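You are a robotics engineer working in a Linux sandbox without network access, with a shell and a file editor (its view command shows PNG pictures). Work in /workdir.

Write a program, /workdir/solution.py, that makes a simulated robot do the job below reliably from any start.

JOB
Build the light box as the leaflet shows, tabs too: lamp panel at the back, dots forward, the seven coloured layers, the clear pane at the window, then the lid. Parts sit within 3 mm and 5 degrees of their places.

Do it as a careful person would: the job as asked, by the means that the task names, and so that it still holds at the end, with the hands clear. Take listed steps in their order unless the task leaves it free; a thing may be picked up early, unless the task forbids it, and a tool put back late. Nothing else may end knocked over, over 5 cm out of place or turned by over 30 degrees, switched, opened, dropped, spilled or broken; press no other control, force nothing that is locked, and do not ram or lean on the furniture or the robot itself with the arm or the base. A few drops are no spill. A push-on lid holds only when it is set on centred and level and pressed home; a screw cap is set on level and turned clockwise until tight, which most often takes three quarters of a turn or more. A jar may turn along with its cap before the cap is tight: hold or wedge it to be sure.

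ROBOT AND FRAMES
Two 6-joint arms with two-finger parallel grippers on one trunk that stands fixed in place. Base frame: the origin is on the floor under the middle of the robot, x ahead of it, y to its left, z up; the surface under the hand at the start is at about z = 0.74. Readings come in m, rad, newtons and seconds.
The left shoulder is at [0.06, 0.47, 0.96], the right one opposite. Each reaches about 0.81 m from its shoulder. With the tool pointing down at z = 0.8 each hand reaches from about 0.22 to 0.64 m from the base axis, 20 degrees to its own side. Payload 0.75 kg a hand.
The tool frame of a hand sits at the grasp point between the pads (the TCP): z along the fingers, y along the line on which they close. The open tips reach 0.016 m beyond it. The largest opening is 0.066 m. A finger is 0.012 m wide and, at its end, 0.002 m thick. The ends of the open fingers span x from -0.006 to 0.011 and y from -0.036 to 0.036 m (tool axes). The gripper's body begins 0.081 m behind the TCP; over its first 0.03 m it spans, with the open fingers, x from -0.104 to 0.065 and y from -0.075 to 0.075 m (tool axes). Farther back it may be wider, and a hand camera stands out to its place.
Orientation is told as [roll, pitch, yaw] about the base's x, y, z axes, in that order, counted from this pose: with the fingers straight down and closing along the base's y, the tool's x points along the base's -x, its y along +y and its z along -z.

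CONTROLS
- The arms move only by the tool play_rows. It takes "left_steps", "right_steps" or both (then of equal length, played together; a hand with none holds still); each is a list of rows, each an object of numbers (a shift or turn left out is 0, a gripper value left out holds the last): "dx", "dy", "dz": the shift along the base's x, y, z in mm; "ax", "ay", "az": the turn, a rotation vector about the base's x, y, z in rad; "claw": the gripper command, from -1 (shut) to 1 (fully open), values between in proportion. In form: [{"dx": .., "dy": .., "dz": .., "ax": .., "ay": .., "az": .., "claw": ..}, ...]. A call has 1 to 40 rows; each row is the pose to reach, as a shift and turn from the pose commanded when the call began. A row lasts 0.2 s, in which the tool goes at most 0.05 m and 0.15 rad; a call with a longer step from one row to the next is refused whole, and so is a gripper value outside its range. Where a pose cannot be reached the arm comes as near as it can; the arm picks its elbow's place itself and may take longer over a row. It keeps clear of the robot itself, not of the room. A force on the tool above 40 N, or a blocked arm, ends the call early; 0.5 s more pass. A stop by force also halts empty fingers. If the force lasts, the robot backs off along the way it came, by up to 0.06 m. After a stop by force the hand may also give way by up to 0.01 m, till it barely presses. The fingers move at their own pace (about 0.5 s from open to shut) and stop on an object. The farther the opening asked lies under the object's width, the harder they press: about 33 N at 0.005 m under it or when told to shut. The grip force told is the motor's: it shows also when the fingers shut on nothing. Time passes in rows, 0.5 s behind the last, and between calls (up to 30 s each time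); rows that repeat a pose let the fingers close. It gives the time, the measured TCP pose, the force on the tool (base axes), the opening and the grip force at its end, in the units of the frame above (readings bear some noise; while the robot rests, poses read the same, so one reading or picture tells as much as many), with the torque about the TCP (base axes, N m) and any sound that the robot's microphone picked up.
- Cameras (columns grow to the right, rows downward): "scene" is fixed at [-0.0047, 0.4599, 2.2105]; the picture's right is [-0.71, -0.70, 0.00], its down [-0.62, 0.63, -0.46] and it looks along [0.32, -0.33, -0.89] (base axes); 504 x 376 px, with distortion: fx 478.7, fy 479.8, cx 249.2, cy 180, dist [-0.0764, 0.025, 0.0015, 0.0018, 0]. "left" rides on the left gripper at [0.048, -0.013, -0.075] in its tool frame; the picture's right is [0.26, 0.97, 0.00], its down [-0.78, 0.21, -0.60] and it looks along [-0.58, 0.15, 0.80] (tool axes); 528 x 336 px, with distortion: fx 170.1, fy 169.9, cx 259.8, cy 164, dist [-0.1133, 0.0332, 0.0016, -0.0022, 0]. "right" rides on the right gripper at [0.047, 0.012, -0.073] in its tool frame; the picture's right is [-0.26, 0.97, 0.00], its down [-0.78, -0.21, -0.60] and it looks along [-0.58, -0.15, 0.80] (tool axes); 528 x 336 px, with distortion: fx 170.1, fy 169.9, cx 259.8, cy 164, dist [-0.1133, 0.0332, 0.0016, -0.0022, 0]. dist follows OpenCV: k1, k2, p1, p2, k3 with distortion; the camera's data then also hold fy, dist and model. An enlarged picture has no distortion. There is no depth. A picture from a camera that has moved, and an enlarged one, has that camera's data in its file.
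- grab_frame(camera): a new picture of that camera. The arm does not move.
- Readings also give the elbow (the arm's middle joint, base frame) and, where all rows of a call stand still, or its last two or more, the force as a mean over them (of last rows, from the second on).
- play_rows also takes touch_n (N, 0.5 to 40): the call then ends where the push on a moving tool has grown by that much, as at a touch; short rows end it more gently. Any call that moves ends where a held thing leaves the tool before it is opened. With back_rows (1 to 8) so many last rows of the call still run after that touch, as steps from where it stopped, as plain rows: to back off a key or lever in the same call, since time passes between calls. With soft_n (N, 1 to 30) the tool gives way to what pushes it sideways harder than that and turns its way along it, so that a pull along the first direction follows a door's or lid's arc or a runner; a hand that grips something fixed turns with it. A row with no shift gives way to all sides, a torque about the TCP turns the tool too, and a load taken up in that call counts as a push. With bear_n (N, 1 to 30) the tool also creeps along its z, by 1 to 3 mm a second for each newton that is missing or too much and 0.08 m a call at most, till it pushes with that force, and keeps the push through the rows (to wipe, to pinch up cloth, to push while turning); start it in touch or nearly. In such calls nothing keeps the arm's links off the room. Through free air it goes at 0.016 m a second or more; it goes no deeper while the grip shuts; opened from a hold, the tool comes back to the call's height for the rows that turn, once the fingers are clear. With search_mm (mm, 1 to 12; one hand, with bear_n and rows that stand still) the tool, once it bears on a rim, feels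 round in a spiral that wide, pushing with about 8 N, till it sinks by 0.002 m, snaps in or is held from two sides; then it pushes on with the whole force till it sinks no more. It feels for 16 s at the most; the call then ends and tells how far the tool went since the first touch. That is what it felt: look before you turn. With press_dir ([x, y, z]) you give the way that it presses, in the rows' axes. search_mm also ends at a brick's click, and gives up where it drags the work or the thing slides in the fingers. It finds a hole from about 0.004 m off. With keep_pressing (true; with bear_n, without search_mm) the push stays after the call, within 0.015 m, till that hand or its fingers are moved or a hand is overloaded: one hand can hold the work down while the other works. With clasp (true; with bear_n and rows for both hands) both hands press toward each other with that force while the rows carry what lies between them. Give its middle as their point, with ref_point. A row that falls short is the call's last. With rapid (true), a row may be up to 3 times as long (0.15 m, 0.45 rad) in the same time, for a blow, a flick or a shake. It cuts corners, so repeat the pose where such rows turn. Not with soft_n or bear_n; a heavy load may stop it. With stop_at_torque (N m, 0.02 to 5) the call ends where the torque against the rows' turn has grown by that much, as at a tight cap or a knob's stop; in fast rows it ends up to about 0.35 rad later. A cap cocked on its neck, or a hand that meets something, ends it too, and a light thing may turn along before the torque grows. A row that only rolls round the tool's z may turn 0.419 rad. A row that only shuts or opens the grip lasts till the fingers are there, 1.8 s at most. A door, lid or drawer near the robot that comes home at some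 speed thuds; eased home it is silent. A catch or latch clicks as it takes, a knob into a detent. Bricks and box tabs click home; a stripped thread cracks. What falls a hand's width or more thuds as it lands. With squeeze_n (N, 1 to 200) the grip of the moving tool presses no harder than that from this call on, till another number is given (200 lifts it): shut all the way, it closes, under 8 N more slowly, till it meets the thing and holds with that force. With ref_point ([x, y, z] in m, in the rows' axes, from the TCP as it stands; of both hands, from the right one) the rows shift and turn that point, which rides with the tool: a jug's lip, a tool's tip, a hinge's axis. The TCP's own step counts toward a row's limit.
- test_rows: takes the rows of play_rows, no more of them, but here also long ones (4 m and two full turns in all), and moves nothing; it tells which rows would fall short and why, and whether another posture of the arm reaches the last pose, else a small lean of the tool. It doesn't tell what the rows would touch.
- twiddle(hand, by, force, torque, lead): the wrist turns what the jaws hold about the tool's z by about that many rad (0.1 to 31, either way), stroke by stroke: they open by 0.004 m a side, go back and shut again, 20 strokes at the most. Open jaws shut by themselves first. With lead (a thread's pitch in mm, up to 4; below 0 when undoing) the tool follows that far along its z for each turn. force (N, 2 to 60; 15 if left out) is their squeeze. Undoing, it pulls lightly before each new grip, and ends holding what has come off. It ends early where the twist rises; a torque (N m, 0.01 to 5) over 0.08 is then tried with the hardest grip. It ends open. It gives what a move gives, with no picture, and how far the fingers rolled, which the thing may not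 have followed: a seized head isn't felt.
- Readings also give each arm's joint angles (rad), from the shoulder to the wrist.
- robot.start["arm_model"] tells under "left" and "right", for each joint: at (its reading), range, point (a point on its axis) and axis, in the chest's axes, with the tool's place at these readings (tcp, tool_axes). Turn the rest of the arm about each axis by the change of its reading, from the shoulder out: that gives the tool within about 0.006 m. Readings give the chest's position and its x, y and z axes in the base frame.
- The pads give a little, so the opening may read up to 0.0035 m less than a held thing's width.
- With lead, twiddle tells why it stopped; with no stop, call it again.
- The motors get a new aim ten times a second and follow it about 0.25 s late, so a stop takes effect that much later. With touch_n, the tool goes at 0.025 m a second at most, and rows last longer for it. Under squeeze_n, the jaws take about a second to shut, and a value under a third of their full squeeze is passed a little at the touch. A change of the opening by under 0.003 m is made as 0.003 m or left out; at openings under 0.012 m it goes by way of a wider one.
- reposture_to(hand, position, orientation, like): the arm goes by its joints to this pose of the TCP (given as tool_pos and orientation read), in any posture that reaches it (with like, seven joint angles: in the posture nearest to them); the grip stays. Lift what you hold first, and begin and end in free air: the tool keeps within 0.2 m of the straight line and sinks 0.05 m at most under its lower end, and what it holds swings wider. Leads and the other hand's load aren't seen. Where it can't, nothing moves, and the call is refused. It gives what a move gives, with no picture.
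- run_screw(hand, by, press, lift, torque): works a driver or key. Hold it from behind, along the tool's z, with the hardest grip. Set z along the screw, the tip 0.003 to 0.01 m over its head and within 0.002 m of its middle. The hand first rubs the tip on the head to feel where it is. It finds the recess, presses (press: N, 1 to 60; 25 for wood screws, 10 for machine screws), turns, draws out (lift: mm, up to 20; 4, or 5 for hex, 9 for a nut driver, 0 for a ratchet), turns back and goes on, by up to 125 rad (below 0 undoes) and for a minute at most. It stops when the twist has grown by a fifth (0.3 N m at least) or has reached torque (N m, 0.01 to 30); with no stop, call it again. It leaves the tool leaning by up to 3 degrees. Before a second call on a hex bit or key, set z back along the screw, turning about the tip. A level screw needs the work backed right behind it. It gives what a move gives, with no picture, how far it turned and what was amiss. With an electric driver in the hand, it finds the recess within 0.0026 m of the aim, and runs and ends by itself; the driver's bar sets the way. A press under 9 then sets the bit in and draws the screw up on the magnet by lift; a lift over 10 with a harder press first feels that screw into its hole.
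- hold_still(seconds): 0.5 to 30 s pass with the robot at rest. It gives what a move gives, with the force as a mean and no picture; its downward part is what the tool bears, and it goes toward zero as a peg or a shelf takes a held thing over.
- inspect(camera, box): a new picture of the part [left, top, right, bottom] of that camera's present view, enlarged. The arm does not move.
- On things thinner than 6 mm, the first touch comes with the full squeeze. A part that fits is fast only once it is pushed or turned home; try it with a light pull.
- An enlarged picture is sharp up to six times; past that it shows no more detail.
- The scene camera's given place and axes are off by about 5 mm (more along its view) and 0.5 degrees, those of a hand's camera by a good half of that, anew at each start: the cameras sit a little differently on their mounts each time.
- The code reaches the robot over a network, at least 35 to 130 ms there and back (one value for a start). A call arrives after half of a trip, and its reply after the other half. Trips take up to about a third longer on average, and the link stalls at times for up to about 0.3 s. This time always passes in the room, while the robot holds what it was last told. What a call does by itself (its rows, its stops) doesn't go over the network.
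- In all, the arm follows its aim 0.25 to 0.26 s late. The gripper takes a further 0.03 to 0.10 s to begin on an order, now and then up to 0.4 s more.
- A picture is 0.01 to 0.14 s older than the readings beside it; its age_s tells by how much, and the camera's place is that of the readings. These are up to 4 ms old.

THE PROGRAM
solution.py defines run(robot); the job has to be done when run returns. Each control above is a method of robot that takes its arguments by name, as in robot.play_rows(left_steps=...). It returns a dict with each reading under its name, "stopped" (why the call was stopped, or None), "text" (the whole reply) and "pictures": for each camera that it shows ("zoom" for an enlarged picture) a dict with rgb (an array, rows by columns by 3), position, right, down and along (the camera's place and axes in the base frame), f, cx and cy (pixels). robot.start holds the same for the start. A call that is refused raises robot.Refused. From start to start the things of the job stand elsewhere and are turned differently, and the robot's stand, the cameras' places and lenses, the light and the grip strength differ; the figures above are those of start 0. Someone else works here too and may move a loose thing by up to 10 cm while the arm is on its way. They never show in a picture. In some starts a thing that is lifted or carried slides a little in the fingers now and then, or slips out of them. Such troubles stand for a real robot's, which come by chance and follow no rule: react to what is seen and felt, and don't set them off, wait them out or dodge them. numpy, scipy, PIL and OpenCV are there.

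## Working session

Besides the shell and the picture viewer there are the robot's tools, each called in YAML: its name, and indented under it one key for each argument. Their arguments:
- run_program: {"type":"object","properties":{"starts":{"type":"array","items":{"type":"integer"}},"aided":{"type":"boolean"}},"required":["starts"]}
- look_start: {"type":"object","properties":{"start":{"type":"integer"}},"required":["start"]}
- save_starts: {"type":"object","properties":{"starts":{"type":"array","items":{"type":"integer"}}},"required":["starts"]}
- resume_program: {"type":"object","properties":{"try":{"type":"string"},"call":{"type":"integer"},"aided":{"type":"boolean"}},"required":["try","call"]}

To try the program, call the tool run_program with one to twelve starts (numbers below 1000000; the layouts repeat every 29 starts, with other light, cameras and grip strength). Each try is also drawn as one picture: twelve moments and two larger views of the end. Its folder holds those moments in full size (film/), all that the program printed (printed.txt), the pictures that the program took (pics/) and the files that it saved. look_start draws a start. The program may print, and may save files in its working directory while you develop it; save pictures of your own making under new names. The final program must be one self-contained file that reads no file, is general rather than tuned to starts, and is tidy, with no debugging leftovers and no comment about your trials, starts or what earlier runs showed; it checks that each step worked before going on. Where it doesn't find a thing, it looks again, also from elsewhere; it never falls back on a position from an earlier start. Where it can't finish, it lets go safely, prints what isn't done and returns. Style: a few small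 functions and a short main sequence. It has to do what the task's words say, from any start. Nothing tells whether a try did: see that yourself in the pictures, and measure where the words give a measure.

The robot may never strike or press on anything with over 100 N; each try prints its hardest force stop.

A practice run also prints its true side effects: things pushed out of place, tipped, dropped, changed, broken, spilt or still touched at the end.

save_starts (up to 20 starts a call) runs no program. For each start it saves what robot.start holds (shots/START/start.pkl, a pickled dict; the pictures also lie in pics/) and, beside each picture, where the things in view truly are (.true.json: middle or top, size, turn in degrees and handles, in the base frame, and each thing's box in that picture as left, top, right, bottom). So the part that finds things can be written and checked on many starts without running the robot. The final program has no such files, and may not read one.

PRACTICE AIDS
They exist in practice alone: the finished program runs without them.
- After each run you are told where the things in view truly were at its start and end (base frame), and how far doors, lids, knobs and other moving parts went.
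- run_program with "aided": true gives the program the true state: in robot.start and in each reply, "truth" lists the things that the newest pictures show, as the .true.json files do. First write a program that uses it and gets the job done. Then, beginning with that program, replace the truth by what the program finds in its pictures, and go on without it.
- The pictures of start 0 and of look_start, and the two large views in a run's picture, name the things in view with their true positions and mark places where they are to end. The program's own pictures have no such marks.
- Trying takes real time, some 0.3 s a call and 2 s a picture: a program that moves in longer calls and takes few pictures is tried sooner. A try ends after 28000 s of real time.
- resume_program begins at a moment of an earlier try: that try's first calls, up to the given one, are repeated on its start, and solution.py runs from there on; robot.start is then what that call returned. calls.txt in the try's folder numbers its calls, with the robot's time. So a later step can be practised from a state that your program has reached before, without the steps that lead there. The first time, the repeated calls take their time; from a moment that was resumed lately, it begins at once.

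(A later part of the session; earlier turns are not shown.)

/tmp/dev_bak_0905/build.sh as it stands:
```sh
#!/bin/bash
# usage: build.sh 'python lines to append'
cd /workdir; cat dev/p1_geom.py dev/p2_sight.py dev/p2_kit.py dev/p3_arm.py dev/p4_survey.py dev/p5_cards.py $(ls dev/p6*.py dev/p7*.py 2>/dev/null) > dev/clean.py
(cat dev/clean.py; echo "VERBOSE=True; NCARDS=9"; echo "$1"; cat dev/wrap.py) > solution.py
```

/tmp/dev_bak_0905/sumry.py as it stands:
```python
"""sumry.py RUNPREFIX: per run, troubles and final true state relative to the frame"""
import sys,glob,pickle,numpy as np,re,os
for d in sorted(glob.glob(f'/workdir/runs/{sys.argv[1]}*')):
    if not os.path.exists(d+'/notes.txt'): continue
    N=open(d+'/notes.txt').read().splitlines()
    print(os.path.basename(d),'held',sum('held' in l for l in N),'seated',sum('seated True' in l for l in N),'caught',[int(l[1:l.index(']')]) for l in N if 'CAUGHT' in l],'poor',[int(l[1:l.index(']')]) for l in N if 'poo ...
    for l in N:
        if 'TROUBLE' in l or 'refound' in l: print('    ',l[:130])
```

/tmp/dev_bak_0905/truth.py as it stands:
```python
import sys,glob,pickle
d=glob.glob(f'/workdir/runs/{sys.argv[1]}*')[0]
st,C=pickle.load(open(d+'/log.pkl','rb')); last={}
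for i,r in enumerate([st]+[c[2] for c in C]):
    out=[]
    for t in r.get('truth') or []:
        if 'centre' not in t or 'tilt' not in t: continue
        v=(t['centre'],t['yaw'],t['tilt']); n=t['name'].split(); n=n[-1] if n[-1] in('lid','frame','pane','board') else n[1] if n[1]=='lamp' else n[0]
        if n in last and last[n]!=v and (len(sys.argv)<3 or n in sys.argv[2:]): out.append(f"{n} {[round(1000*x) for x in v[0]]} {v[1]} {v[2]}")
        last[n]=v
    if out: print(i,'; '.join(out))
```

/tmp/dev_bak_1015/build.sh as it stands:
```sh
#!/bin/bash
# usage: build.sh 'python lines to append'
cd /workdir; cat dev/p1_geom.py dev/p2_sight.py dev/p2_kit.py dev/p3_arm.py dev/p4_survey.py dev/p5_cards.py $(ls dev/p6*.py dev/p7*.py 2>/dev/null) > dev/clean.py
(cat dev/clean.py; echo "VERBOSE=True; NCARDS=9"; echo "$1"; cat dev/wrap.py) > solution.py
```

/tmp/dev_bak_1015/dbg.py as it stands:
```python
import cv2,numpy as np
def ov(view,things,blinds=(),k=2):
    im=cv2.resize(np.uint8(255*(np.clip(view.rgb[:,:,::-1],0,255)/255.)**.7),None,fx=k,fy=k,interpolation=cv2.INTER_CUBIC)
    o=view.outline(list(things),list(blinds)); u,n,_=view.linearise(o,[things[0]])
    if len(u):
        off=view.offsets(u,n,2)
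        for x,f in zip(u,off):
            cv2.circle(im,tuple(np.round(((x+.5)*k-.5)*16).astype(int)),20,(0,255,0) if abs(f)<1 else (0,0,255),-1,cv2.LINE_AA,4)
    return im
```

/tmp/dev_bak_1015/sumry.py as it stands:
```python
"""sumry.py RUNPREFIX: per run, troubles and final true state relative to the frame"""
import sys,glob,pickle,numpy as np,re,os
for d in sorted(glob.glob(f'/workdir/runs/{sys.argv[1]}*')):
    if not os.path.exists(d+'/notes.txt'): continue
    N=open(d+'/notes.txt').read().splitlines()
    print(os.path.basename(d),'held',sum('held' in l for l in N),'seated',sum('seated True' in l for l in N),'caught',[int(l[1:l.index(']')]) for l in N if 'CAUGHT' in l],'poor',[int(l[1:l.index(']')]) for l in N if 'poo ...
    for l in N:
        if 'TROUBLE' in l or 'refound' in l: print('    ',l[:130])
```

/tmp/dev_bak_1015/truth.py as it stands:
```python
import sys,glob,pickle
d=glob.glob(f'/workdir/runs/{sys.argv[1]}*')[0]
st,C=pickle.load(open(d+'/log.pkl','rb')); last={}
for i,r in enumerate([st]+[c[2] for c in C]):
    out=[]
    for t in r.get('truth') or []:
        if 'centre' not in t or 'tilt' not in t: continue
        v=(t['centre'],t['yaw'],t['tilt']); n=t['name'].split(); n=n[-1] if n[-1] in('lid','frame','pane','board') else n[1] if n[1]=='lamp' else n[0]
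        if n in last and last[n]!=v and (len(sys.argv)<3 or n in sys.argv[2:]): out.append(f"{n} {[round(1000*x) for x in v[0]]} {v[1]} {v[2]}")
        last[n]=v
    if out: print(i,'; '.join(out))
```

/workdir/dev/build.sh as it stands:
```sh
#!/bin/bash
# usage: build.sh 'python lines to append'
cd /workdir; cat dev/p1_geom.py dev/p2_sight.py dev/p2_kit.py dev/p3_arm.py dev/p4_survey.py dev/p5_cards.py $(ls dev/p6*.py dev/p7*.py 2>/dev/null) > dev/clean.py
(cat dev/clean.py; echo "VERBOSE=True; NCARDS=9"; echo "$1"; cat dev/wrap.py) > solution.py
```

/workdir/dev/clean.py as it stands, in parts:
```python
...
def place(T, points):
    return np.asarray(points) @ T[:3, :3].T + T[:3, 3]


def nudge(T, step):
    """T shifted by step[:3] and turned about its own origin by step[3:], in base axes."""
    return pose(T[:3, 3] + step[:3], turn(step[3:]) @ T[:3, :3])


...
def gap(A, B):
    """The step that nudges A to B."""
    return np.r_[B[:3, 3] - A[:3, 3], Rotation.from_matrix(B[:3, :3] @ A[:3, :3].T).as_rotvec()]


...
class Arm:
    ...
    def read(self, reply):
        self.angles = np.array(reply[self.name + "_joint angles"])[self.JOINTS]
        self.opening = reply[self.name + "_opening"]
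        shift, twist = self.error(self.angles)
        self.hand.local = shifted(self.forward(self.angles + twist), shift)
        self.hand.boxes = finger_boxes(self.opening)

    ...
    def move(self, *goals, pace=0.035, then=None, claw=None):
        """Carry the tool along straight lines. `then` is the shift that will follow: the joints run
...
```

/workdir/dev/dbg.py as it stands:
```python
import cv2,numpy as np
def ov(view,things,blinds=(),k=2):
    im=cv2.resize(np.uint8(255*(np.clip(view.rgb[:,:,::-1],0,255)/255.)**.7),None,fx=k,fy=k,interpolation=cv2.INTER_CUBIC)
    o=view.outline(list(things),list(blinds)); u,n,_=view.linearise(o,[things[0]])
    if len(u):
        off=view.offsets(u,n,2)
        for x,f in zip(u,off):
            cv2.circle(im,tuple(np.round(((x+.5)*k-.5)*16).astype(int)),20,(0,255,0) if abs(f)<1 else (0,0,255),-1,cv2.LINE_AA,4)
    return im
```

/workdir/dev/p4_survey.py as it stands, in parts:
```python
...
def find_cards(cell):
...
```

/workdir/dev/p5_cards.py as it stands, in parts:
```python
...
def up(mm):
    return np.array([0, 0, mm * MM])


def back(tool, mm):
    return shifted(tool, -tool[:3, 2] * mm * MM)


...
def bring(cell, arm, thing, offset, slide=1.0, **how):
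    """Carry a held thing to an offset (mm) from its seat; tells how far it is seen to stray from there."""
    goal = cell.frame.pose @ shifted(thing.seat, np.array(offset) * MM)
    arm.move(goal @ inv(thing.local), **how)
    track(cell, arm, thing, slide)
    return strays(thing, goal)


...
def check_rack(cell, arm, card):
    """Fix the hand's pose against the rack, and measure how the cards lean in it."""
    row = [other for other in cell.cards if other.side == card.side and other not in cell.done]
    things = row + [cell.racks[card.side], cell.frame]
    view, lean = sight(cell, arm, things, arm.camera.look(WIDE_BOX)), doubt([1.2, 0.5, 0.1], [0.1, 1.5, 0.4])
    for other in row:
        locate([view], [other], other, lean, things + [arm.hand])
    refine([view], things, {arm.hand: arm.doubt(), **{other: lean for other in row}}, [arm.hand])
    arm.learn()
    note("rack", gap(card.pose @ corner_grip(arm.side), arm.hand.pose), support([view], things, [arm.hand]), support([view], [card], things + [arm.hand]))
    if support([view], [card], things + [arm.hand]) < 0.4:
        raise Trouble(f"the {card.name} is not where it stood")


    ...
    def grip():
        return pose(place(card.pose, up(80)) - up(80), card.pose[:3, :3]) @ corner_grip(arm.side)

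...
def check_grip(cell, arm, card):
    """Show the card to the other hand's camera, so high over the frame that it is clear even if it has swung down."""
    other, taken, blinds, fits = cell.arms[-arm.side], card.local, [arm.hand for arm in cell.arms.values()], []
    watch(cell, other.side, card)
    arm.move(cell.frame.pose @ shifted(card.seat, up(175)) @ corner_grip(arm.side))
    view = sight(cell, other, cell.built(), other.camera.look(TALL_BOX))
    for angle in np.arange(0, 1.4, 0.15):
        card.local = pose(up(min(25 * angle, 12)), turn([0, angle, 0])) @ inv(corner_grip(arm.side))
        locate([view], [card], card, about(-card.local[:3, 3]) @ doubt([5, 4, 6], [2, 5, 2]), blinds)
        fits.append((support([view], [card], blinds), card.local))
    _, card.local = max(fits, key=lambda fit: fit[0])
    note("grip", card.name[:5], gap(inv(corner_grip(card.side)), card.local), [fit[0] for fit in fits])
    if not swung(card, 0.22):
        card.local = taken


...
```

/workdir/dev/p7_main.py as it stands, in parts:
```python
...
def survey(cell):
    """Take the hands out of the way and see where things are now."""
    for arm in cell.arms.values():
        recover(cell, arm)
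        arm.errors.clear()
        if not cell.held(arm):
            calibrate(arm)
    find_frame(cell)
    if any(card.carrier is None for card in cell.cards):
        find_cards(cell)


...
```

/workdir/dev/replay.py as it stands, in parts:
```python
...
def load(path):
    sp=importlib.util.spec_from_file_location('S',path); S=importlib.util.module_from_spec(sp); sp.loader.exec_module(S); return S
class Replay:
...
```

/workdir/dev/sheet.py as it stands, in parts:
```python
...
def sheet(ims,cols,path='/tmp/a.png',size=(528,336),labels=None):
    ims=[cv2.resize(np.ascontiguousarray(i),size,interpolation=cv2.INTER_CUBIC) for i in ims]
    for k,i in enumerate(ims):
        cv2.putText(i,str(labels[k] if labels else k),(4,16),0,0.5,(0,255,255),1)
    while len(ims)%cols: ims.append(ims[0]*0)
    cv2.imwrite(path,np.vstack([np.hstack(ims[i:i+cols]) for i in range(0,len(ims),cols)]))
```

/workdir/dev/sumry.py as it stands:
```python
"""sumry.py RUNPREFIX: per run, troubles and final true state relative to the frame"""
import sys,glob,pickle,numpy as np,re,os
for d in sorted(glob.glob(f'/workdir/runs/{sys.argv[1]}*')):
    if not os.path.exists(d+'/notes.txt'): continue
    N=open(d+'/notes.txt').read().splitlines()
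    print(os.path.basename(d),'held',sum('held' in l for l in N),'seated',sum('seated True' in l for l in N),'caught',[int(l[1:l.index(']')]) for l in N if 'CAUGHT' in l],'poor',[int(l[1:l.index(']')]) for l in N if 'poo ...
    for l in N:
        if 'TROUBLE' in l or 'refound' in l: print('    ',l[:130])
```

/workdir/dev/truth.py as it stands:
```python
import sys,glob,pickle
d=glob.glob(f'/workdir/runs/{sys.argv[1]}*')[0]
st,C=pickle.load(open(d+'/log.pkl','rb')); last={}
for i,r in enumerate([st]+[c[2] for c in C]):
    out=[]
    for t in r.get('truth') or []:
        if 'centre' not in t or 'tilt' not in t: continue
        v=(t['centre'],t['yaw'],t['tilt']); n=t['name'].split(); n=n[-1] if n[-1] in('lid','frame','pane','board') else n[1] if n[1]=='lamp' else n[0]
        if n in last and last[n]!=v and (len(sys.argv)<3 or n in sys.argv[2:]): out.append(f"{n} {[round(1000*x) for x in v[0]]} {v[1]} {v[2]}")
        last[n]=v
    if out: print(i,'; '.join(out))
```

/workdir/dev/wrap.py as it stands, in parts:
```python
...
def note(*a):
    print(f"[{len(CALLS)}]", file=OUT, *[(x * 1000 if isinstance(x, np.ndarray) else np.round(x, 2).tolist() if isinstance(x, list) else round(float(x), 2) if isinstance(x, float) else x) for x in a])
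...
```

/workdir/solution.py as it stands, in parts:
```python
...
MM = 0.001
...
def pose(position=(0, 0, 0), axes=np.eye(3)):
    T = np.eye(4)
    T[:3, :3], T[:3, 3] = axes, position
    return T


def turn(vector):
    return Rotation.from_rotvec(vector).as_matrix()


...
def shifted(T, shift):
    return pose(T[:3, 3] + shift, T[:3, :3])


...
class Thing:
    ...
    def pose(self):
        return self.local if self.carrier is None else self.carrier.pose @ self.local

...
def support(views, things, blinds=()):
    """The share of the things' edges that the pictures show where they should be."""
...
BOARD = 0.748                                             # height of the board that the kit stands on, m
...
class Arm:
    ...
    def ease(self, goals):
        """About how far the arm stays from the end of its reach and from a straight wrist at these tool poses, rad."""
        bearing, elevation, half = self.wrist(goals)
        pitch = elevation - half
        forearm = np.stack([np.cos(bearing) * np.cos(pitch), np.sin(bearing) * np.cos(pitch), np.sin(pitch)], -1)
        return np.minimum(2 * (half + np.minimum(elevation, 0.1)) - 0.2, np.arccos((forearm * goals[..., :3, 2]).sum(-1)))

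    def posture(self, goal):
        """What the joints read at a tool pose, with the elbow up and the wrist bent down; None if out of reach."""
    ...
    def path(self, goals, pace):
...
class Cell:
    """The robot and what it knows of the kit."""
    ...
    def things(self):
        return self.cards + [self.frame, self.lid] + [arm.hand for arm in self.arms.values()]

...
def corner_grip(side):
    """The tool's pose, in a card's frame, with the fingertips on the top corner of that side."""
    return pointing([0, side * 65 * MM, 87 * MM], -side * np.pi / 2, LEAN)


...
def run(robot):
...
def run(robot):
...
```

```bash
cd /workdir/dev && awk -F'[][]' '$2>=228 && $2<=275' ../runs/025_start33/notes.txt | cut -c1-200; python truth.py 025_start33 | awk '$1>=245 && $1<=272' | cut -c1-220;  awk -F'[][]' '$2>=320' ../runs/025_start33/notes.txt | cut -c1-150; python truth.py 025_start33 lid | awk '$1>=365'
```

```text
[230] held blue  [  0.5  -2.5 131.   -2.    4.2  -2.7] [-2.  -0.2  0.3  0.1 -4.  -1. ] [0.69, 1.0] [0.86, 0.85]
[234] held blue  [ 3.7 -3.1 92.  -3.7  1.6 -3. ] [-1.8 -0.2  0.5 -1.5 -4.8  0.7] [0.76, 0.95] [0.86, 0.87]
[237] held blue  [ 1.5 -1.3 92.6  3.  -0.1 -4.7] [-1.9 -0.2  0.3 -0.9 -5.9  2. ] [0.58, 0.92] [0.86, 0.85]
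[240] held blue  [ -0.4  -0.7  76.9   0.4 -12.7  -3.2] [-1.7 -0.8  0.7  2.6 -7.  -3. ] [0.67, 0.97] [0.84, 0.84]
[246] seated True [-0.1 -0.1 -0.3  0.5 -0.4  0.1] [0.1 0.1 0.3]
[248] rack [-34.9  27.7  87.   -0.1  18.7  27. ] 0.83 0.79
[250] rack [-3.2 19.  17.3 -0.3  2.3 -7.6] 0.73 0.67
[252] rack [-6.4 -1.6 -0.5 -2.1  0.2 -0.5] 0.73 0.61
[258] grip purpl [ 1.3  2.8 -1.7  2.4  8.6  4. ] [1.0, 1.0, 1.0, 0.44, 0.39, 0.29, 0.45, 0.51, 0.34, 0.42]
[262] held purpl [  3.4  -0.4 131.4  -6.5  -6.2 -12.1] [ 2.  -0.4 -2.5  4.3  5.1  0.9] [0.65, 0.94] [0.84, 0.88]
[266] held purpl [ 3.6  4.4 93.7 -0.5 -5.6  4.6] [ 2.1 -0.4 -2.2  4.7  8.2  0.6] [0.64, 0.95] [0.83, 0.85]
[269] held purpl [ 0.9  2.4 93.5 -2.5  2.8  1.8] [ 2.1 -0.5 -2.4  7.1  8.7 -1.8] [0.5, 1.0] [0.84, 0.88]
[272] held purpl [ 0.7  1.  90.5  1.6  4.9  3.1] [ 2.  -0.5 -2.4  7.3  7.3 -4.7] [0.64, 0.97] [0.83, 0.88]
[275] held purpl [-0.6 -0.6 77.5 -3.9 -6.  -4.5] [ 2.2 -0.2 -2.3  2.5  8.8  1.4] [0.66, 0.97] [0.85, 0.87]
253 purple [485, 235, 801] -90.0 6; blue [472, 30, 809] -90.0 0; teal [483, 30, 809] -90.0 0; green [494, 30, 809] -90.0 0; yellow [505, 30, 809] -90.0 0; pink [527, 30, 809] -90.0 0
254 pane [428, -175, 801] -89.0 0; purple [482, 234, 833] -90.0 4; blue [468, 31, 809] -89.0 0; teal [480, 31, 809] -89.0 0; green [491, 31, 809] -89.0 0; yellow [502, 31, 809] -89.0 0; orange [513, 32, 809] -89.0 0; pin
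255 purple [484, 234, 981] -90.0 5
256 purple [485, 233, 983] -90.0 5
257 purple [462, 33, 978] -90.0 1
260 purple [461, 31, 941] -90.0 0
262 purple [461, 31, 940] -90.0 0
263 purple [458, 33, 918] -89.0 0
264 purple [461, 35, 903] -89.0 0
267 purple [459, 33, 903] -89.0 0
270 purple [459, 32, 900] -89.0 0
[323] find lid 0.74/0.92 0.71/0.92 0.68/0.93
[323]   at [  675.1   -83.9   747.6     0.     -0.  -1475.1]
[325] ease 0.31
[331] knob [-0.9 -1.3 -2.5 -0.7  3.8  2.1]
[333] eases -0.02
[344] find lid 0.70/0.92 0.69/0.91 0.60/0.92
[344]   at [ 668.3 -180.8  747.6   -0.    -0.   774.2]
[346] ease 0.61
[352] knob [-1.4  0.4 -1.3 -1.1  7.7  0.8]
[354] eases 0.75
[358] held lid [  1.7   9.7  68.7  21.2 -30.5  63.3]  [0.98] [0.75]
[360] held lid [-2.6 -3.  34.1 -7.   0.  -6.1]  [0.98] [0.85]
[362] held lid [-1.5  0.5 11.1  9.  -1.5 -5.5]  [0.91] [0.88]
[364] held lid [ -0.2  -2.8  14.3 -10.    4.5  -7.5]  [0.92] [0.84]
[366] held lid [ 0.7 -2.1 11.6 -2.   5.3 -8. ]  [0.84] [0.86]
[368] held lid [ 2.  -3.2  9.2 -2.2  1.8 -7.6]  [0.89] [0.87]
[370] held lid [ 0.8 -2.9 12.2 -4.2 -2.3  0.2]  [0.9] [0.87]
[372] held lid [ 2.3  1.7 14.3  0.9 -6.9  4.6]  [0.91] [0.87]
[374] held lid [-2.6  3.6 11.7  1.8  6.2 -1.5]  [0.88] [0.84]
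[376] held lid [-0.3 -1.4 10.4 -5.  -0.7  3.7]  [0.91] [0.83]
[378] held lid [ 2.  -1.1  4.1  9.3 43.  11.6]  [0.9] [0.84]
[378] CAUGHT
[380] held lid [ 1.3  0.6 15.9  4.7 -5.4  1.8]  [0.94] [0.89]
[382] held lid [  0.    0.6   6.3 -28.2  -2.5  -5.1]  [0.91] [0.86]
[382] CAUGHT
[384] held lid [  2.4  -1.3  13.7  -1.3 -14.1   3.2]  [0.91] [0.88]
[386] held lid [ 0.2  0.7 15.9  6.6 -1.7  1. ]  [0.91] [0.89]
[388] held lid [  0.4   1.3   6.5 -24.6  -2.9   6.7]  [0.93] [0.84]
[388] CAUGHT
[390] held lid [ 0.6  1.2 13.4 10.8 -4.1 -0.6]  [0.92] [0.86]
[392] held lid [ -0.1   0.8   6.2 -33.9  -3.7  14.2]  [0.92] [0.86]
[392] CAUGHT
[394] held lid [ 0.4 -0.1 12.6 14.2  3.2 -2.3]  [0.89] [0.87]
[396] held lid [-0.6  0.7  0.3 -2.4 -2.9  6.5]  [0.93] [0.83]
[401] seated True [-0.6  0.3 -0.3 -6.  -2.2  0.9] [0.6 0.4 0.9]
365 lid [491, 30, 873] 90.0 1
367 lid [492, 28, 871] 90.0 0
369 lid [491, 29, 874] 90.0 0
371 lid [493, 33, 876] 90.0 1
373 lid [488, 35, 873] 90.0 1
375 lid [491, 29, 872] 90.0 0
377 lid [493, 30, 866] 90.0 3
379 lid [491, 32, 878] 90.0 0
381 lid [490, 33, 868] 90.0 1
383 lid [492, 30, 875] 91.0 1
385 lid [490, 32, 878] 90.0 1
387 lid [491, 33, 868] 91.0 1
389 lid [491, 32, 875] 90.0 1
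391 lid [490, 33, 867] 91.0 1
393 lid [491, 31, 873] 91.0 2
395 lid [490, 32, 862] 91.0 0
397 lid [490, 32, 861] 91.0 0
```

```bash
cd /workdir/dev && grep -n -A22 "^def pick_card" /tmp/dev_bak_0905/p5_cards.py; grep -n -A3 "def grip():" ../runs/019_start0/solution.py ../runs/022_start59/solution.py; ls ../runs | tail -32 | tr '\n' ' '; cat bias.py
```

```text
125:def pick_card(cell, arm, card):
126-    def grip():
127-        return pose(place(card.pose, up(80)) - up(80), card.pose[:3, :3]) @ corner_grip(arm.side)
128-
129-    above = shifted(back(grip(), 30), [-0.03, 0, 0.07])
130-    arm.move(shifted(above, up(40)), above, claw=HALF)
131-    check_rack(cell, arm, card)
132-    arm.move(back(grip(), 28), pace=0.015, claw=NARROW)
133-    check_rack(cell, arm, card)
134-    arm.move(grip(), pace=0.008)
135-    check_rack(cell, arm, card)
136-    take(arm, card, 2)
137-    card.local[1, 3] = 0
138-    arm.move(shifted(arm.hand.pose, up(30)), pace=0.008)
139-    arm.move(shifted(arm.hand.pose, up(115)))
140-
141-
142-def fit_card(cell, card):
143-    arm, other = cell.arms[card.side], cell.arms[-card.side]
144-    if card.carrier is not arm.hand:
145-        pick_card(cell, arm, card)
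146-    other.move(cell.frame.pose @ pointing([-0.15, other.side * 0.03, 0.22], -other.side * 0.1, 0.85), claw=OPEN)
147-    bring(cell, arm, card, [0, 0, 132], 3)
../runs/022_start59/solution.py:829:    def grip():
../runs/022_start59/solution.py-830-        return pose(place(card.pose, up(80)) - up(80), card.pose[:3, :3]) @ corner_grip(arm.side)
../runs/022_start59/solution.py-831-
../runs/022_start59/solution.py-832-    above = shifted(back(grip(), 30), [-0.03, 0, 0.07])
019_start30 019_start31 019_start32 019_start33 019_start34 019_start35 019_start36 019_start37 019_start39 019_start41 019_start42 021_start31 021_start60 021_start92 022_start31 022_start32 022_start58 022_start59 022_start60 022_start61 022_start62 022_start63 022_start64 022_start65 022_start88 022_start92 023_start30 024_start30 025_start32 025_start33 025_start59 025_start60 import re,glob,sys,numpy as np,pickle
from scipy.spatial.transform import Rotation as R
np.set_printoptions(precision=2,suppress=True)
order=['lamp','pink','orang','yello','green','teal','blue','purpl','clear']
allc={}
for d in sorted(sum((glob.glob(f'/workdir/runs/{a}*') for a in sys.argv[1:]),[])):
    st,C=pickle.load(open(d+'/log.pkl','rb')); E=[]
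    for l in open(d+'/notes.txt'):
        m=re.match(r'\[(\d+)\] held (\w+) +\[([^\]]*)\]',l)
        if not m: continue
        v=np.array(m[3].split(),float); T=C[int(m[1])-1][2].get('truth') or []
        f=[t for t in T if 'frame' in t['name']]; key={'lid':'box lid'}.get(m[2],m[2]); o=[t for t in T if key in t['name'] and 'flap' not in t['name']]
        if not f or not o: continue
        rel=(np.array(o[0]['centre'])-f[0]['centre'])*1000+[0,0,46.5]
        if m[2]=='lid':
            if v[2]<20: E.append(v[:3]+[0,0,85]+R.from_rotvec(v[3:]/1000).apply([0,0,28.5])-rel)
        elif 85<v[2]<100:
            allc.setdefault(m[2] in('lamp','orang','yello','teal','purpl'),[]).append(v[:3]+[(4-order.index(m[2]))*11,0,8]+R.from_rotvec(v[3:]/1000).apply([0,0,53.5])-rel)
    if E: print(d[14:],len(E),np.mean(E,0),np.std(E,0))
for k,v in allc.items(): print('left' if k else 'right',len(v),np.mean(v,0),np.std(v,0))grep: ../runs/019_start0/solution.py: No such file or directory
```

```bash
cd /workdir/dev && cat > /tmp/t7.py <<'E'
import sys,pickle,numpy as np; sys.path.insert(0,'/workdir')
import solution as S
from solution import *
class R: pass
r=R(); r.start,_=pickle.load(open('/workdir/runs/025_start60/log.pkl','rb'))
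c=Cell(r)
np.set_printoptions(precision=2,suppress=True)
for fy in (-0.07,0.03):
    c.frame.local=pose([0.497,fy,BOARD])
    for side,arm in c.arms.items():
        card=c.cards[0]
        for off in ([0,0,132],[0,0,175],[0,side*40,175],[-20,side*60,175],[0,side*80,175]):
            for sw in (0,0.7,1.0):
                if sw and off[2]!=132: continue
                g=c.frame.pose@shifted(card.seat,np.array(off)*MM)@corner_grip(side)@pose(axes=turn([0,-sw,0]))
                print(fy,side,off,sw,round(float(arm.ease(g)),2),arm.posture(g))
E
python /tmp/t7.py
```

```text
-0.07 1 [0, 0, 132] 0 0.36 [ 0.59  0.96  0.55  0.76  1.18 -1.11]
-0.07 1 [0, 0, 132] 0.7 0.69 [ 0.52  0.94  1.03  1.78  1.09 -2.02]
-0.07 1 [0, 0, 132] 1.0 0.43 [ 0.53  1.07  0.98  2.1   1.27 -2.21]
-0.07 1 [0, 0, 175] 0 0.0 None
-0.07 1 [0, 40, 175] 0 0.49 [ 0.53  0.81  0.68  0.77  1.23 -1.15]
-0.07 1 [-20, 60, 175] 0 0.76 [ 0.52  0.66  0.96  0.81  1.15 -1.26]
-0.07 1 [0, 80, 175] 0 0.69 [ 0.47  0.7   0.89  0.82  1.21 -1.27]
-0.07 -1 [0, 0, 132] 0 0.98 [ 0.36  0.62  1.18  0.9   1.15 -1.51]
-0.07 -1 [0, 0, 132] 0.7 1.06 [ 0.27  0.75  1.4   1.72  1.34 -2.17]
-0.07 -1 [0, 0, 132] 1.0 0.8 [ 0.29  0.88  1.37  1.98  1.54 -2.3 ]
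-0.07 -1 [0, 0, 175] 0 0.89 [ 0.36  0.59  1.08  0.86  1.23 -1.41]
-0.07 -1 [0, -40, 175] 0 0.98 [ 0.29  0.54  1.17  0.88  1.26 -1.49]
-0.07 -1 [-20, -60, 175] 0 1.13 [ 0.26  0.44  1.32  0.89  1.25 -1.56]
-0.07 -1 [0, -80, 175] 0 1.04 [ 0.21  0.5   1.23  0.88  1.31 -1.56]
0.03 1 [0, 0, 132] 0 0.87 [ 0.43  0.68  1.07  0.87  1.13 -1.42]
0.03 1 [0, 0, 132] 0.7 0.99 [ 0.35  0.79  1.32  1.75  1.27 -2.14]
0.03 1 [0, 0, 132] 1.0 0.73 [ 0.37  0.92  1.29  2.03  1.47 -2.29]
0.03 1 [0, 0, 175] 0 0.77 [ 0.43  0.66  0.96  0.83  1.21 -1.32]
0.03 1 [0, 40, 175] 0 0.89 [ 0.36  0.59  1.08  0.86  1.23 -1.41]
0.03 1 [-20, 60, 175] 0 1.06 [ 0.34  0.49  1.25  0.88  1.2  -1.48]
0.03 1 [0, 80, 175] 0 0.98 [ 0.29  0.54  1.17  0.88  1.26 -1.49]
0.03 -1 [0, 0, 132] 0 0.63 [ 0.53  0.81  0.83  0.82  1.13 -1.26]
0.03 -1 [0, 0, 132] 0.7 0.83 [ 0.46  0.87  1.17  1.78  1.17 -2.08]
0.03 -1 [0, 0, 132] 1.0 0.57 [ 0.47  1.    1.13  2.08  1.36 -2.25]
0.03 -1 [0, 0, 175] 0 0.49 [ 0.53  0.81  0.68  0.77  1.23 -1.15]
0.03 -1 [0, -40, 175] 0 0.69 [ 0.47  0.7   0.89  0.82  1.21 -1.27]
0.03 -1 [-20, -60, 175] 0 0.91 [ 0.45  0.58  1.1   0.85  1.16 -1.36]
0.03 -1 [0, -80, 175] 0 0.83 [ 0.4   0.62  1.03  0.85  1.22 -1.37]
```

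```bash
cd /workdir/dev && python - <<'E'
s=open('p5_cards.py').read()
s=s.replace('''    def grip():
        return pose(place(card.pose, up(80)) - up(80), card.pose[:3, :3]) @ corner_grip(arm.side)
''','''    def grip():
        """The corner grip on the card as it will stand when the fingers have pushed it nearly upright."""
        return nudge(card.pose, gap(card.pose, np.eye(4)) * [0, 0, 0, 0.6, 0.6, 0]) @ corner_grip(arm.side)
''')
s=s.replace("arm.move(cell.frame.pose @ shifted(card.seat, up(175)) @ corner_grip(arm.side))","arm.move(cell.frame.pose @ shifted(card.seat, [0, arm.side * 0.05, 0.175]) @ corner_grip(arm.side))")
s=s.replace("bring(cell, arm, card, [0, 0, 132], 3)","bring(cell, arm, card, [0, arm.side * 10, 130], 3)")
s=s.replace('note("rack", gap(card.pose @ corner_grip(arm.side), arm.hand.pose),','note("rack", gap(nudge(card.pose, gap(card.pose, np.eye(4)) * [0, 0, 0, 0.6, 0.6, 0]) @ corner_grip(arm.side), arm.hand.pose),')
open('p5_cards.py','w').write(s)
s=open('p7_main.py').read()
s=s.replace('''    if any(card.carrier is None for card in cell.cards):
        find_cards(cell)''','''    if any(card.carrier is None for card in cell.cards) and not any(map(cell.held, cell.arms.values())):
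        find_cards(cell)''')
open('p7_main.py','w').write(s)
E
cat > /tmp/exp_swing.py <<'E'
_take = take
SW = dict(lamp=(0.58,0), pink=(0.45,8), orange=(0.3,0), yellow=(0.58,6), green=(0.19,0), teal=(0.5,8), blue=(0.58,0), purple=(0.26,5), clear=(0.55,0))
def take(arm, thing, width):
    k = thing.name.split()[0]
    if thing.carrier is None and k in SW:
        a, b = SW.pop(k)
        arm.move(back(arm.hand.pose @ pose(axes=turn([0, -a, 0])), b), pace=0.01)
    _take(arm, thing, width)
E
./build.sh "VERBOSE=False; NCARDS=9
$(cat /tmp/exp_swing.py)" && cd .. && python -c "import solution; print('ok')"
```

```text
ok
```

run_program:
  starts: [60,30]
  aided: true

```text
start 60: the program ran to its end; ended at 726 s after 518 calls; force stops 0; side effects: none; picture: runs/026_start60/film.png
truly, at the start (base frame, m): clear pane middle [0.432, -0.275, 0.801], turned -90.0 degrees; purple landscape layer middle [0.492, 0.135, 0.801], turned -90.0 degrees; blue landscape layer middle [0.465, -0.275, 0.801], turned -90.0 degrees; teal landscape layer middle [0.452, 0.135, 0.801], turned -90.0 degrees; green landscape layer middle [0.502, -0.275, 0.801], turned -90.0 degrees; yellow landscape layer middle [0.572, 0.135, 0.801], turned -90.0 degrees; orange landscape layer middle [0.532, 0.135, 0.801], turned -90.0 degrees; pink landscape layer middle [0.537, -0.275, 0.801], turned -90.0 degrees; wooden light box lid middle [0.662, -0.195, 0.776], turned -99.0 degrees; teal box lid flap middle [0.6, 0.814, 0.741], turned to 0.0 degrees (shut 90.0, open 0.0); teal box right lid wing middle [0.501, 0.905, 0.741], turned to 0.0 degrees (shut 90.0, open 0.0); white light box frame middle [0.495, -0.07, 0.794], turned -90.0 degrees; teal box lid middle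 [0.6, 0.908, 0.741], turned to 0.0 degrees (shut 90.0, open 0.0)
truly, at the end (base frame, m): clear pane middle [0.451, -0.07, 0.809], turned -90.0 degrees; purple landscape layer middle [0.462, -0.07, 0.809], turned -90.0 degrees; teal landscape layer middle [0.484, -0.07, 0.809], turned -90.0 degrees; yellow landscape layer middle [0.505, -0.07, 0.809], turned -90.0 degrees; orange landscape layer middle [0.517, -0.07, 0.809], turned -90.0 degrees; wooden light box lid middle [0.495, -0.07, 0.861], turned -91.0 degrees
truly, parts that move: teal box lid flap turns from 90 (shut) to 0 (open) degrees: 0 at the start, 0 to 0 on the way, 0 at the end; teal box right lid wing turns from 90 (shut) to 0 (open) degrees: 0 at the start, 0 to 0 on the way, 0 at the end; teal box lid turns from 90 (shut) to 0 (open) degrees: 0 at the start, 0 to 0 on the way, 0 at the end
Trouble: the left arm cannot reach [0.6 0.2 0.8]
The light box is built.
cpu 78 t 725.5 calls 518 pics 207

start 30: the program ran to its end; ended at 684 s after 478 calls; force stops 0; side effects: none; picture: runs/026_start30/film.png
truly, at the start (base frame, m): clear pane middle [0.432, -0.175, 0.801], turned -90.0 degrees; purple landscape layer middle [0.492, 0.235, 0.801], turned -90.0 degrees; blue landscape layer middle [0.465, -0.175, 0.801], turned -90.0 degrees; teal landscape layer middle [0.452, 0.235, 0.801], turned -90.0 degrees; green landscape layer middle [0.502, -0.175, 0.801], turned -90.0 degrees; yellow landscape layer middle [0.572, 0.235, 0.801], turned -90.0 degrees; orange landscape layer middle [0.532, 0.235, 0.801], turned -90.0 degrees; pink landscape layer middle [0.537, -0.175, 0.801], turned -90.0 degrees; white lamp panel middle [0.612, 0.235, 0.801],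 turned -90.0 degrees; wooden light box lid middle [0.635, -0.175, 0.776], turned -90.0 degrees; white light box frame middle [0.495, 0.03, 0.794], turned -90.0 degrees; slate project board middle [0.565, 0.03, 0.755], turned -90.0 degrees
truly, at the end (base frame, m): clear pane middle [0.451, 0.03, 0.809], turned -90.0 degrees; purple landscape layer middle [0.461, 0.03, 0.809], turned -91.0 degrees; teal landscape layer middle [0.483, 0.03, 0.809], turned -90.0 degrees; wooden light box lid middle [0.493, 0.03, 0.861], turned -90.0 degrees
The light box is built.
cpu 72 t 684.0 calls 478 pics 182
```

```bash
cd /workdir/dev && python sumry.py 026; grep -h "grip" ../runs/026_start60/notes.txt ../runs/026_start30/notes.txt | cut -c1-130; awk -F'[][]' '$2>=22 && $2<=75' ../runs/026_start30/notes.txt | cut -c1-170; python truth.py 026_start30 lamp frame | awk '$1<=75' | cut -c1-120
```

```text
026_start30 held 76 seated 10 caught [] poor [19, 19, 19, 19, 19, 19, 87, 87, 87, 87, 87, 87]
026_start60 held 83 seated 10 caught [278] poor [450]
     [21] TROUBLE the left arm cannot reach [0.6 0.2 0.8]
[48] grip lamp  [ 4.3  0.7 -0.1 -3.2 11.2 -1.2] [1.0, 1.0, 1.0, 0.41, 0.29, 0.41, 0.42, 0.38, 0.37, 0.04]
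[89] grip pink  [ 37.8   3.1  -5.7 -15.6 415.4  -0.6] [0.68, 0.96, 0.92, 0.92, 0.92, 0.92, 0.43, 0.37, 0.3, 0.22]
[142] grip orang [ 25.6  -0.3 -12.5   5.3 293.3  -9. ] [0.37, 1.0, 1.0, 1.0, 0.44, 0.42, 0.47, 0.19, 0.48, 0.24]
[194] grip yello [ 53.3  -0.7 -27.6   2.4 588.9  -4. ] [0.41, 0.48, 0.51, 0.98, 1.0, 1.0, 1.0, 0.47, 0.39, 0.32]
[241] grip green [ 21.4  -1.5  -7.9   7.4 232.1   5.7] [0.47, 1.0, 0.98, 0.98, 0.98, 0.52, 0.33, 0.29, 0.59, 0.68]
[303] grip teal  [ 50.6  -0.7 -24.3   1.9 552.6  -9.3] [0.39, 0.4, 0.58, 0.98, 0.98, 1.0, 1.0, 0.4, 0.33, 0.39]
[351] grip blue  [ 49.3  -1.4 -27.2  10.1 575.3   5.8] [0.47, 0.44, 0.4, 0.98, 0.98, 0.98, 1.0, 0.47, 0.31, 0.31]
[396] grip purpl [ 32.8  -0.4 -13.4   0.6 348.4  -4.4] [0.54, 0.98, 0.98, 0.98, 1.0, 0.55, 0.27, 0.28, 0.28, 0.3]
[445] grip clear [ 47.4  -2.9 -26.   17.6 531.5   4.7] [0.42, 0.39, 0.41, 0.86, 0.86, 0.81, 0.32, 0.32, 0.49, 0.46]
[32] grip lamp  [ 56.1  -2.6 -29.5  12.5 579.4  -0. ] [0.5, 0.38, 0.42, 0.97, 0.97, 0.95, 0.49, 0.2, 0.2, 0.12]
[80] grip pink  [ 38.7  -0.2 -13.5  -0.7 417.6   6. ] [0.32, 0.98, 0.98, 0.98, 0.98, 0.71, 0.33, 0.29, 0.2, 0.18]
[127] grip orang [ 27.8   0.7 -11.5  -5.6 310.9   1.9] [0.53, 0.98, 0.98, 0.98, 0.98, 0.34, 0.32, 0.26, 0.52, 0.48]
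[182] grip yello [ 51.2   0.1 -24.8   1.7 578.4  -3.3] [0.53, 0.38, 0.38, 0.95, 0.97, 0.97, 0.63, 0.44, 0.32, 0.52]
[230] grip green [ 19.4  -2.4  -6.7   8.2 177.5  12.9] [1.0, 1.0, 1.0, 0.41, 0.33, 0.38, 0.3, 0.16, 0.37, 0.33]
[260] grip teal  [ 47.4  -0.3 -18.1   0.3 506.8  -8.4] [0.34, 0.98, 0.68, 0.98, 1.0, 1.0, 0.42, 0.39, 0.32, 0.38]
[305] grip blue  [ 51.1  -4.5 -32.7  21.1 560.3   0.2] [0.35, 0.23, 0.27, 1.0, 1.0, 1.0, 0.49, 0.29, 0.33, 0.22]
[355] grip purpl [ 27.4  -0.4  -2.3   0.2 265.8  -4.8] [1.0, 1.0, 1.0, 1.0, 0.44, 0.36, 0.31, 0.31, 0.41, 0.42]
[405] grip clear [ 49.2  -4.6 -27.9  22.4 534.4  -8. ] [0.38, 0.5, 0.74, 0.74, 0.77, 0.74, 0.38, 0.26, 0.2, 0.29]
[23] rack [-0.8  0.  -5.   0.8  6.6 -2.6] 0.81 0.8
[25] rack [-0.2 -0.  -1.5  2.2  2.2  3. ] 0.81 0.78
[32] grip lamp  [ 56.1  -2.6 -29.5  12.5 579.4  -0. ] [0.5, 0.38, 0.42, 0.97, 0.97, 0.95, 0.49, 0.2, 0.2, 0.12]
[34] held lamp  [  0.2   2.3 139.    3.6  -1.1  12.6] [ 56.1  -2.7 -30.7  10.4 583.7  -3.3] [0.94] [0.86]
[37] held lamp  [ -0.2   1.4 137.3   7.1   3.8  15.9] [ 57.6  -3.1 -29.6   9.3 587.3  -9.1] [0.9] [0.88]
[39] held lamp  [ -0.3   0.4 137.    0.5   4.1  15.3] [ 57.8  -3.3 -28.5  10.  580.7  -9.3] [0.91] [0.89]
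[41] held lamp  [ -0.4   0.5 137.    6.    4.   15.7] [ 57.9  -3.4 -28.7   9.6 586.2  -9.2] [0.87] [0.86]
[43] held lamp  [ -0.4   0.6 136.6   5.7   5.6  15.8] [ 58.3  -3.4 -28.7  10.2 585.9 -10.7] [0.92] [0.86]
[51] held lamp  [  0.2 -10.9 124.8  -4.1  -1.3   2.5] [ 0.7 -0.4  4.4  3.1  1.4  1.1] [0.86, 0.92] [0.88, 0.84]
[55] held lamp  [-0.7  0.1 92.2  0.9 -1.6 -0.3] [ 0.3 -0.4  4.6  3.   1.8  0.7] [0.87, 1.0] [0.88, 0.81]
[58] held lamp  [ 0.3 -1.2 93.  -1.5 -1.2  2.3] [ 0.6 -0.4  4.9  2.   4.8  0.9] [0.9, 0.97] [0.86, 0.81]
[61] held lamp  [ 0.5 -0.6 76.3  3.2 -7.   0.6] [ 0.3 -0.5  4.9  4.1  0.7 -1.8] [0.85, 0.97] [0.86, 0.82]
[67] seated True [-0.  -0.1 -1.2  3.1  0.1 -0. ] [0.  0.1 1.4]
[69] rack [-27.7 -26.1  92.8 -22.1 -10.5  -6. ] 0.87 0.84
[71] rack [  0.8 -21.1  15.2   6.7  11.7   0.5] 0.78 0.86
[73] rack [-1.6  1.9 -0.9 -2.6  1.1  7.4] 0.79 0.89
27 lamp [610, 236, 802] -90.0 1
28 lamp [609, 237, 829] -90.0 1
29 lamp [610, 237, 979] -90.0 2
30 lamp [610, 237, 980] -90.0 2
31 lamp [535, 106, 953] -91.0 34
33 lamp [539, 32, 948] -89.0 0
35 lamp [539, 32, 947] -89.0 0
36 lamp [539, 32, 946] -89.0 0
42 lamp [539, 32, 945] -89.0 0
44 lamp [540, 33, 945] -88.0 0
45 lamp [541, 33, 945] -89.0 0
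48 lamp [541, 33, 944] -89.0 0
49 lamp [539, 20, 935] -90.0 0
52 lamp [536, 32, 922] -90.0 0
53 lamp [538, 30, 902] -90.0 0
56 lamp [539, 29, 903] -90.0 0
59 lamp [539, 30, 886] -90.0 0
62 lamp [538, 29, 829] -90.0 0; frame [494, 30, 794] -90.0 0
63 lamp [538, 29, 809] -90.0 0
```

```bash
cd /workdir/dev && cat > /tmp/t8.py <<'E'
import sys,glob,numpy as np,os; sys.path.insert(0,'/workdir/dev')
from replay import *
from multiprocessing import Pool
def one(d):
    S=load(d+'/solution.py'); S.note=lambda *a:None; R=Replay(d); out=[]
    _s=S.sight
    def sight(cell,arm,things,view,enough=0.55):
        g=arm.hand.pose; r=_s(cell,arm,things,view,enough); e=S.gap(g,arm.hand.pose)
        out.append((round(np.linalg.norm(e[:3])*1000,1),round(np.degrees(np.linalg.norm(e[3:])),1),len(S.CALLS),things[0].name[:5])); return r
    S.sight=sight
    import io,contextlib
    with contextlib.redirect_stdout(io.StringIO()):
        try: S.run(R)
        except End: pass
    return d[-11:],len(out),sorted(out)[::-1][:4]
with Pool(6) as p:
    for r in p.map(one,sorted(glob.glob('/workdir/runs/02[56]*'))+sorted(glob.glob('/workdir/runs/022*'))[:12]): print(*r)
E
nproc; OMP_NUM_THREADS=1 OPENBLAS_NUM_THREADS=1 python /tmp/t8.py 2>&1 | sed 's/np.float64//g'
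```

```text
2
025_start32 131 [((5.7), (4.0), 13, 'frame'), ((5.2), (1.5), 10, 'frame'), ((4.3), (0.7), 237, 'purpl'), ((4.2), (1.1), 49, 'pink ')]
025_start33 156 [((6.7), (1.8), 17, 'lamp '), ((5.2), (0.5), 61, 'frame'), ((5.0), (1.0), 80, 'orang'), ((4.9), (1.2), 14, 'frame')]
025_start59 129 [((6.8), (0.6), 61, 'frame'), ((5.0), (4.0), 13, 'frame'), ((4.7), (0.9), 77, 'orang'), ((4.4), (3.4), 10, 'frame')]
025_start60 25 [((14.3), (4.5), 96, 'frame'), ((14.2), (4.5), 135, 'frame'), ((14.0), (4.4), 57, 'frame'), ((12.3), (2.0), 39, 'frame')]
026_start30 174 [((7.6), (1.0), 114, 'orang'), ((6.6), (3.8), 14, 'frame'), ((6.3), (1.5), 69, 'pink '), ((5.7), (2.9), 11, 'frame')]
026_start60 193 [((11.9), (2.4), 76, 'pink '), ((11.9), (2.0), 11, 'frame'), ((11.8), (4.8), 14, 'frame'), ((11.7), (1.8), 32, 'frame')]
022_start31 0 []
022_start32 0 []
022_start58 0 []
022_start59 0 []
022_start60 0 []
022_start61 0 []
022_start62 0 []
022_start63 0 []
022_start64 0 []
022_start65 0 []
022_start88 0 []
022_start92 0 []
```

```bash
cd /workdir/dev && cat dbg.py sheet.py; cat > /tmp/t9.py <<'E'
import sys,glob,numpy as np,os; sys.path.insert(0,'/workdir/dev')
from replay import *
ims=[];lab=[]
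for d in sorted(glob.glob('/workdir/runs/022*'))+sorted(glob.glob('/workdir/runs/025*')):
    S=load(d+'/solution.py'); S.note=lambda *a:None; R=Replay(d,12); out=[]
    def hook(views,things,mover,blinds):
        if things[0].name=='fingertips':
            s=S.support(views,things); out.append(round(float(s),2))
            if s<0.62 and len(ims)<6: ims.append(ov(views[0],things,blinds)); lab.append(d[-2:]+' %.2f'%s)
    S.HOOK=hook
    import io,contextlib
    with contextlib.redirect_stdout(io.StringIO()):
        try: S.run(R)
        except End: pass
    print(d[-11:],out)
sheet(ims,3,size=(600,375),labels=lab)
E
python /tmp/t9.py; ls -la /tmp/a.png
```

```text
import cv2,numpy as np
def ov(view,things,blinds=(),k=2):
    im=cv2.resize(np.uint8(255*(np.clip(view.rgb[:,:,::-1],0,255)/255.)**.7),None,fx=k,fy=k,interpolation=cv2.INTER_CUBIC)
    o=view.outline(list(things),list(blinds)); u,n,_=view.linearise(o,[things[0]])
    if len(u):
        off=view.offsets(u,n,2)
        for x,f in zip(u,off):
            cv2.circle(im,tuple(np.round(((x+.5)*k-.5)*16).astype(int)),20,(0,255,0) if abs(f)<1 else (0,0,255),-1,cv2.LINE_AA,4)
    return im
import cv2,numpy as np
def sheet(ims,cols,path='/tmp/a.png',size=(528,336),labels=None):
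    ims=[cv2.resize(np.ascontiguousarray(i),size,interpolation=cv2.INTER_CUBIC) for i in ims]
    for k,i in enumerate(ims):
        cv2.putText(i,str(labels[k] if labels else k),(4,16),0,0.5,(0,255,255),1)
    while len(ims)%cols: ims.append(ims[0]*0)
    cv2.imwrite(path,np.vstack([np.hstack(ims[i:i+cols]) for i in range(0,len(ims),cols)]))
022_start31 []
022_start32 []
022_start58 []
022_start59 []
022_start60 []
022_start61 []
022_start62 []
022_start63 []
022_start64 []
022_start65 []
022_start88 []
022_start92 []
025_start32 [1.0, 1.0]
025_start33 [0.98, 1.0]
025_start59 [0.76, 0.94]
025_start60 [0.88, 0.8]
-rw-r--r-- 1 agent agent 1581268 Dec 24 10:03 /tmp/a.png
Traceback (most recent call last):
  File "/tmp/t9.py", line 16, in <module>
    sheet(ims,3,size=(600,375),labels=lab)
    ~~~~~^^^^^^^^^^^^^^^^^^^^^^^^^^^^^^^^^
  File "/workdir/dev/sheet.py", line 7, in sheet
    cv2.imwrite(path,np.vstack([np.hstack(ims[i:i+cols]) for i in range(0,len(ims),cols)]))
                     ~~~~~~~~~^^^^^^^^^^^^^^^^^^^^^^^^^^^^^^^^^^^^^^^^^^^^^^^^^^^^^^^^^^^^
    return _nx.concatenate(arrs, 0, dtype=dtype, casting=casting)
           ~~~~~~~~~~~~~~~^^^^^^^^^^^^^^^^^^^^^^^^^^^^^^^^^^^^^^^
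ValueError: need at least one array to concatenate
```

```bash
cd /workdir/dev && ./build.sh 'VERBOSE=False; NCARDS=9' && sed -i "s#S=load(d+'/solution.py')#S=load('/workdir/solution.py')#; s#redirect_stdout(io.StringIO())#redirect_stdout(B:=io.StringIO())#; s#print(d\[-11:\],out)#print(d[-11:],out,B.getvalue()[-150:] if not out else '')#" /tmp/t9.py && python /tmp/t9.py 2>&1 | tail -22; ls -la /tmp/a.png
```

```text
022_start62 [1.0] 
022_start63 [1.0, 1.0] 
022_start64 [1.0] 
022_start65 [0.76] 
022_start88 [1.0, 0.82] 
022_start92 [0.72, 1.0] 
025_start32 [1.0, 1.0] 
025_start33 [0.98, 1.0] 
025_start59 [0.76, 0.94] 
025_start60 [0.88, 0.8] 
Traceback (most recent call last):
  File "/tmp/t9.py", line 16, in <module>
    sheet(ims,3,size=(600,375),labels=lab)
    ~~~~~^^^^^^^^^^^^^^^^^^^^^^^^^^^^^^^^^
  File "/workdir/dev/sheet.py", line 7, in sheet
    cv2.imwrite(path,np.vstack([np.hstack(ims[i:i+cols]) for i in range(0,len(ims),cols)]))
                     ~~~~~~~~~^^^^^^^^^^^^^^^^^^^^^^^^^^^^^^^^^^^^^^^^^^^^^^^^^^^^^^^^^^^^
ValueError: need at least one array to concatenate
-rw-r--r-- 1 agent agent 1581268 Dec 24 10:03 /tmp/a.png
```

```bash
cd /workdir/dev && sed -i "s#s<0.62#s<0.83#" /tmp/t9.py && python /tmp/t9.py 2>&1 | head -7; ls -la /tmp/a.png
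```

```text
022_start31 [1.0, 1.0] 
022_start32 [1.0, 1.0] 
022_start58 [0.92, 1.0] 
022_start59 [0.76, 0.94] 
022_start60 [] diverged at 3 inspect play_rows

022_start61 [] diverged at 3 inspect play_rows
-rw-r--r-- 1 agent agent 1341880 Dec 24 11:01 /tmp/a.png
```

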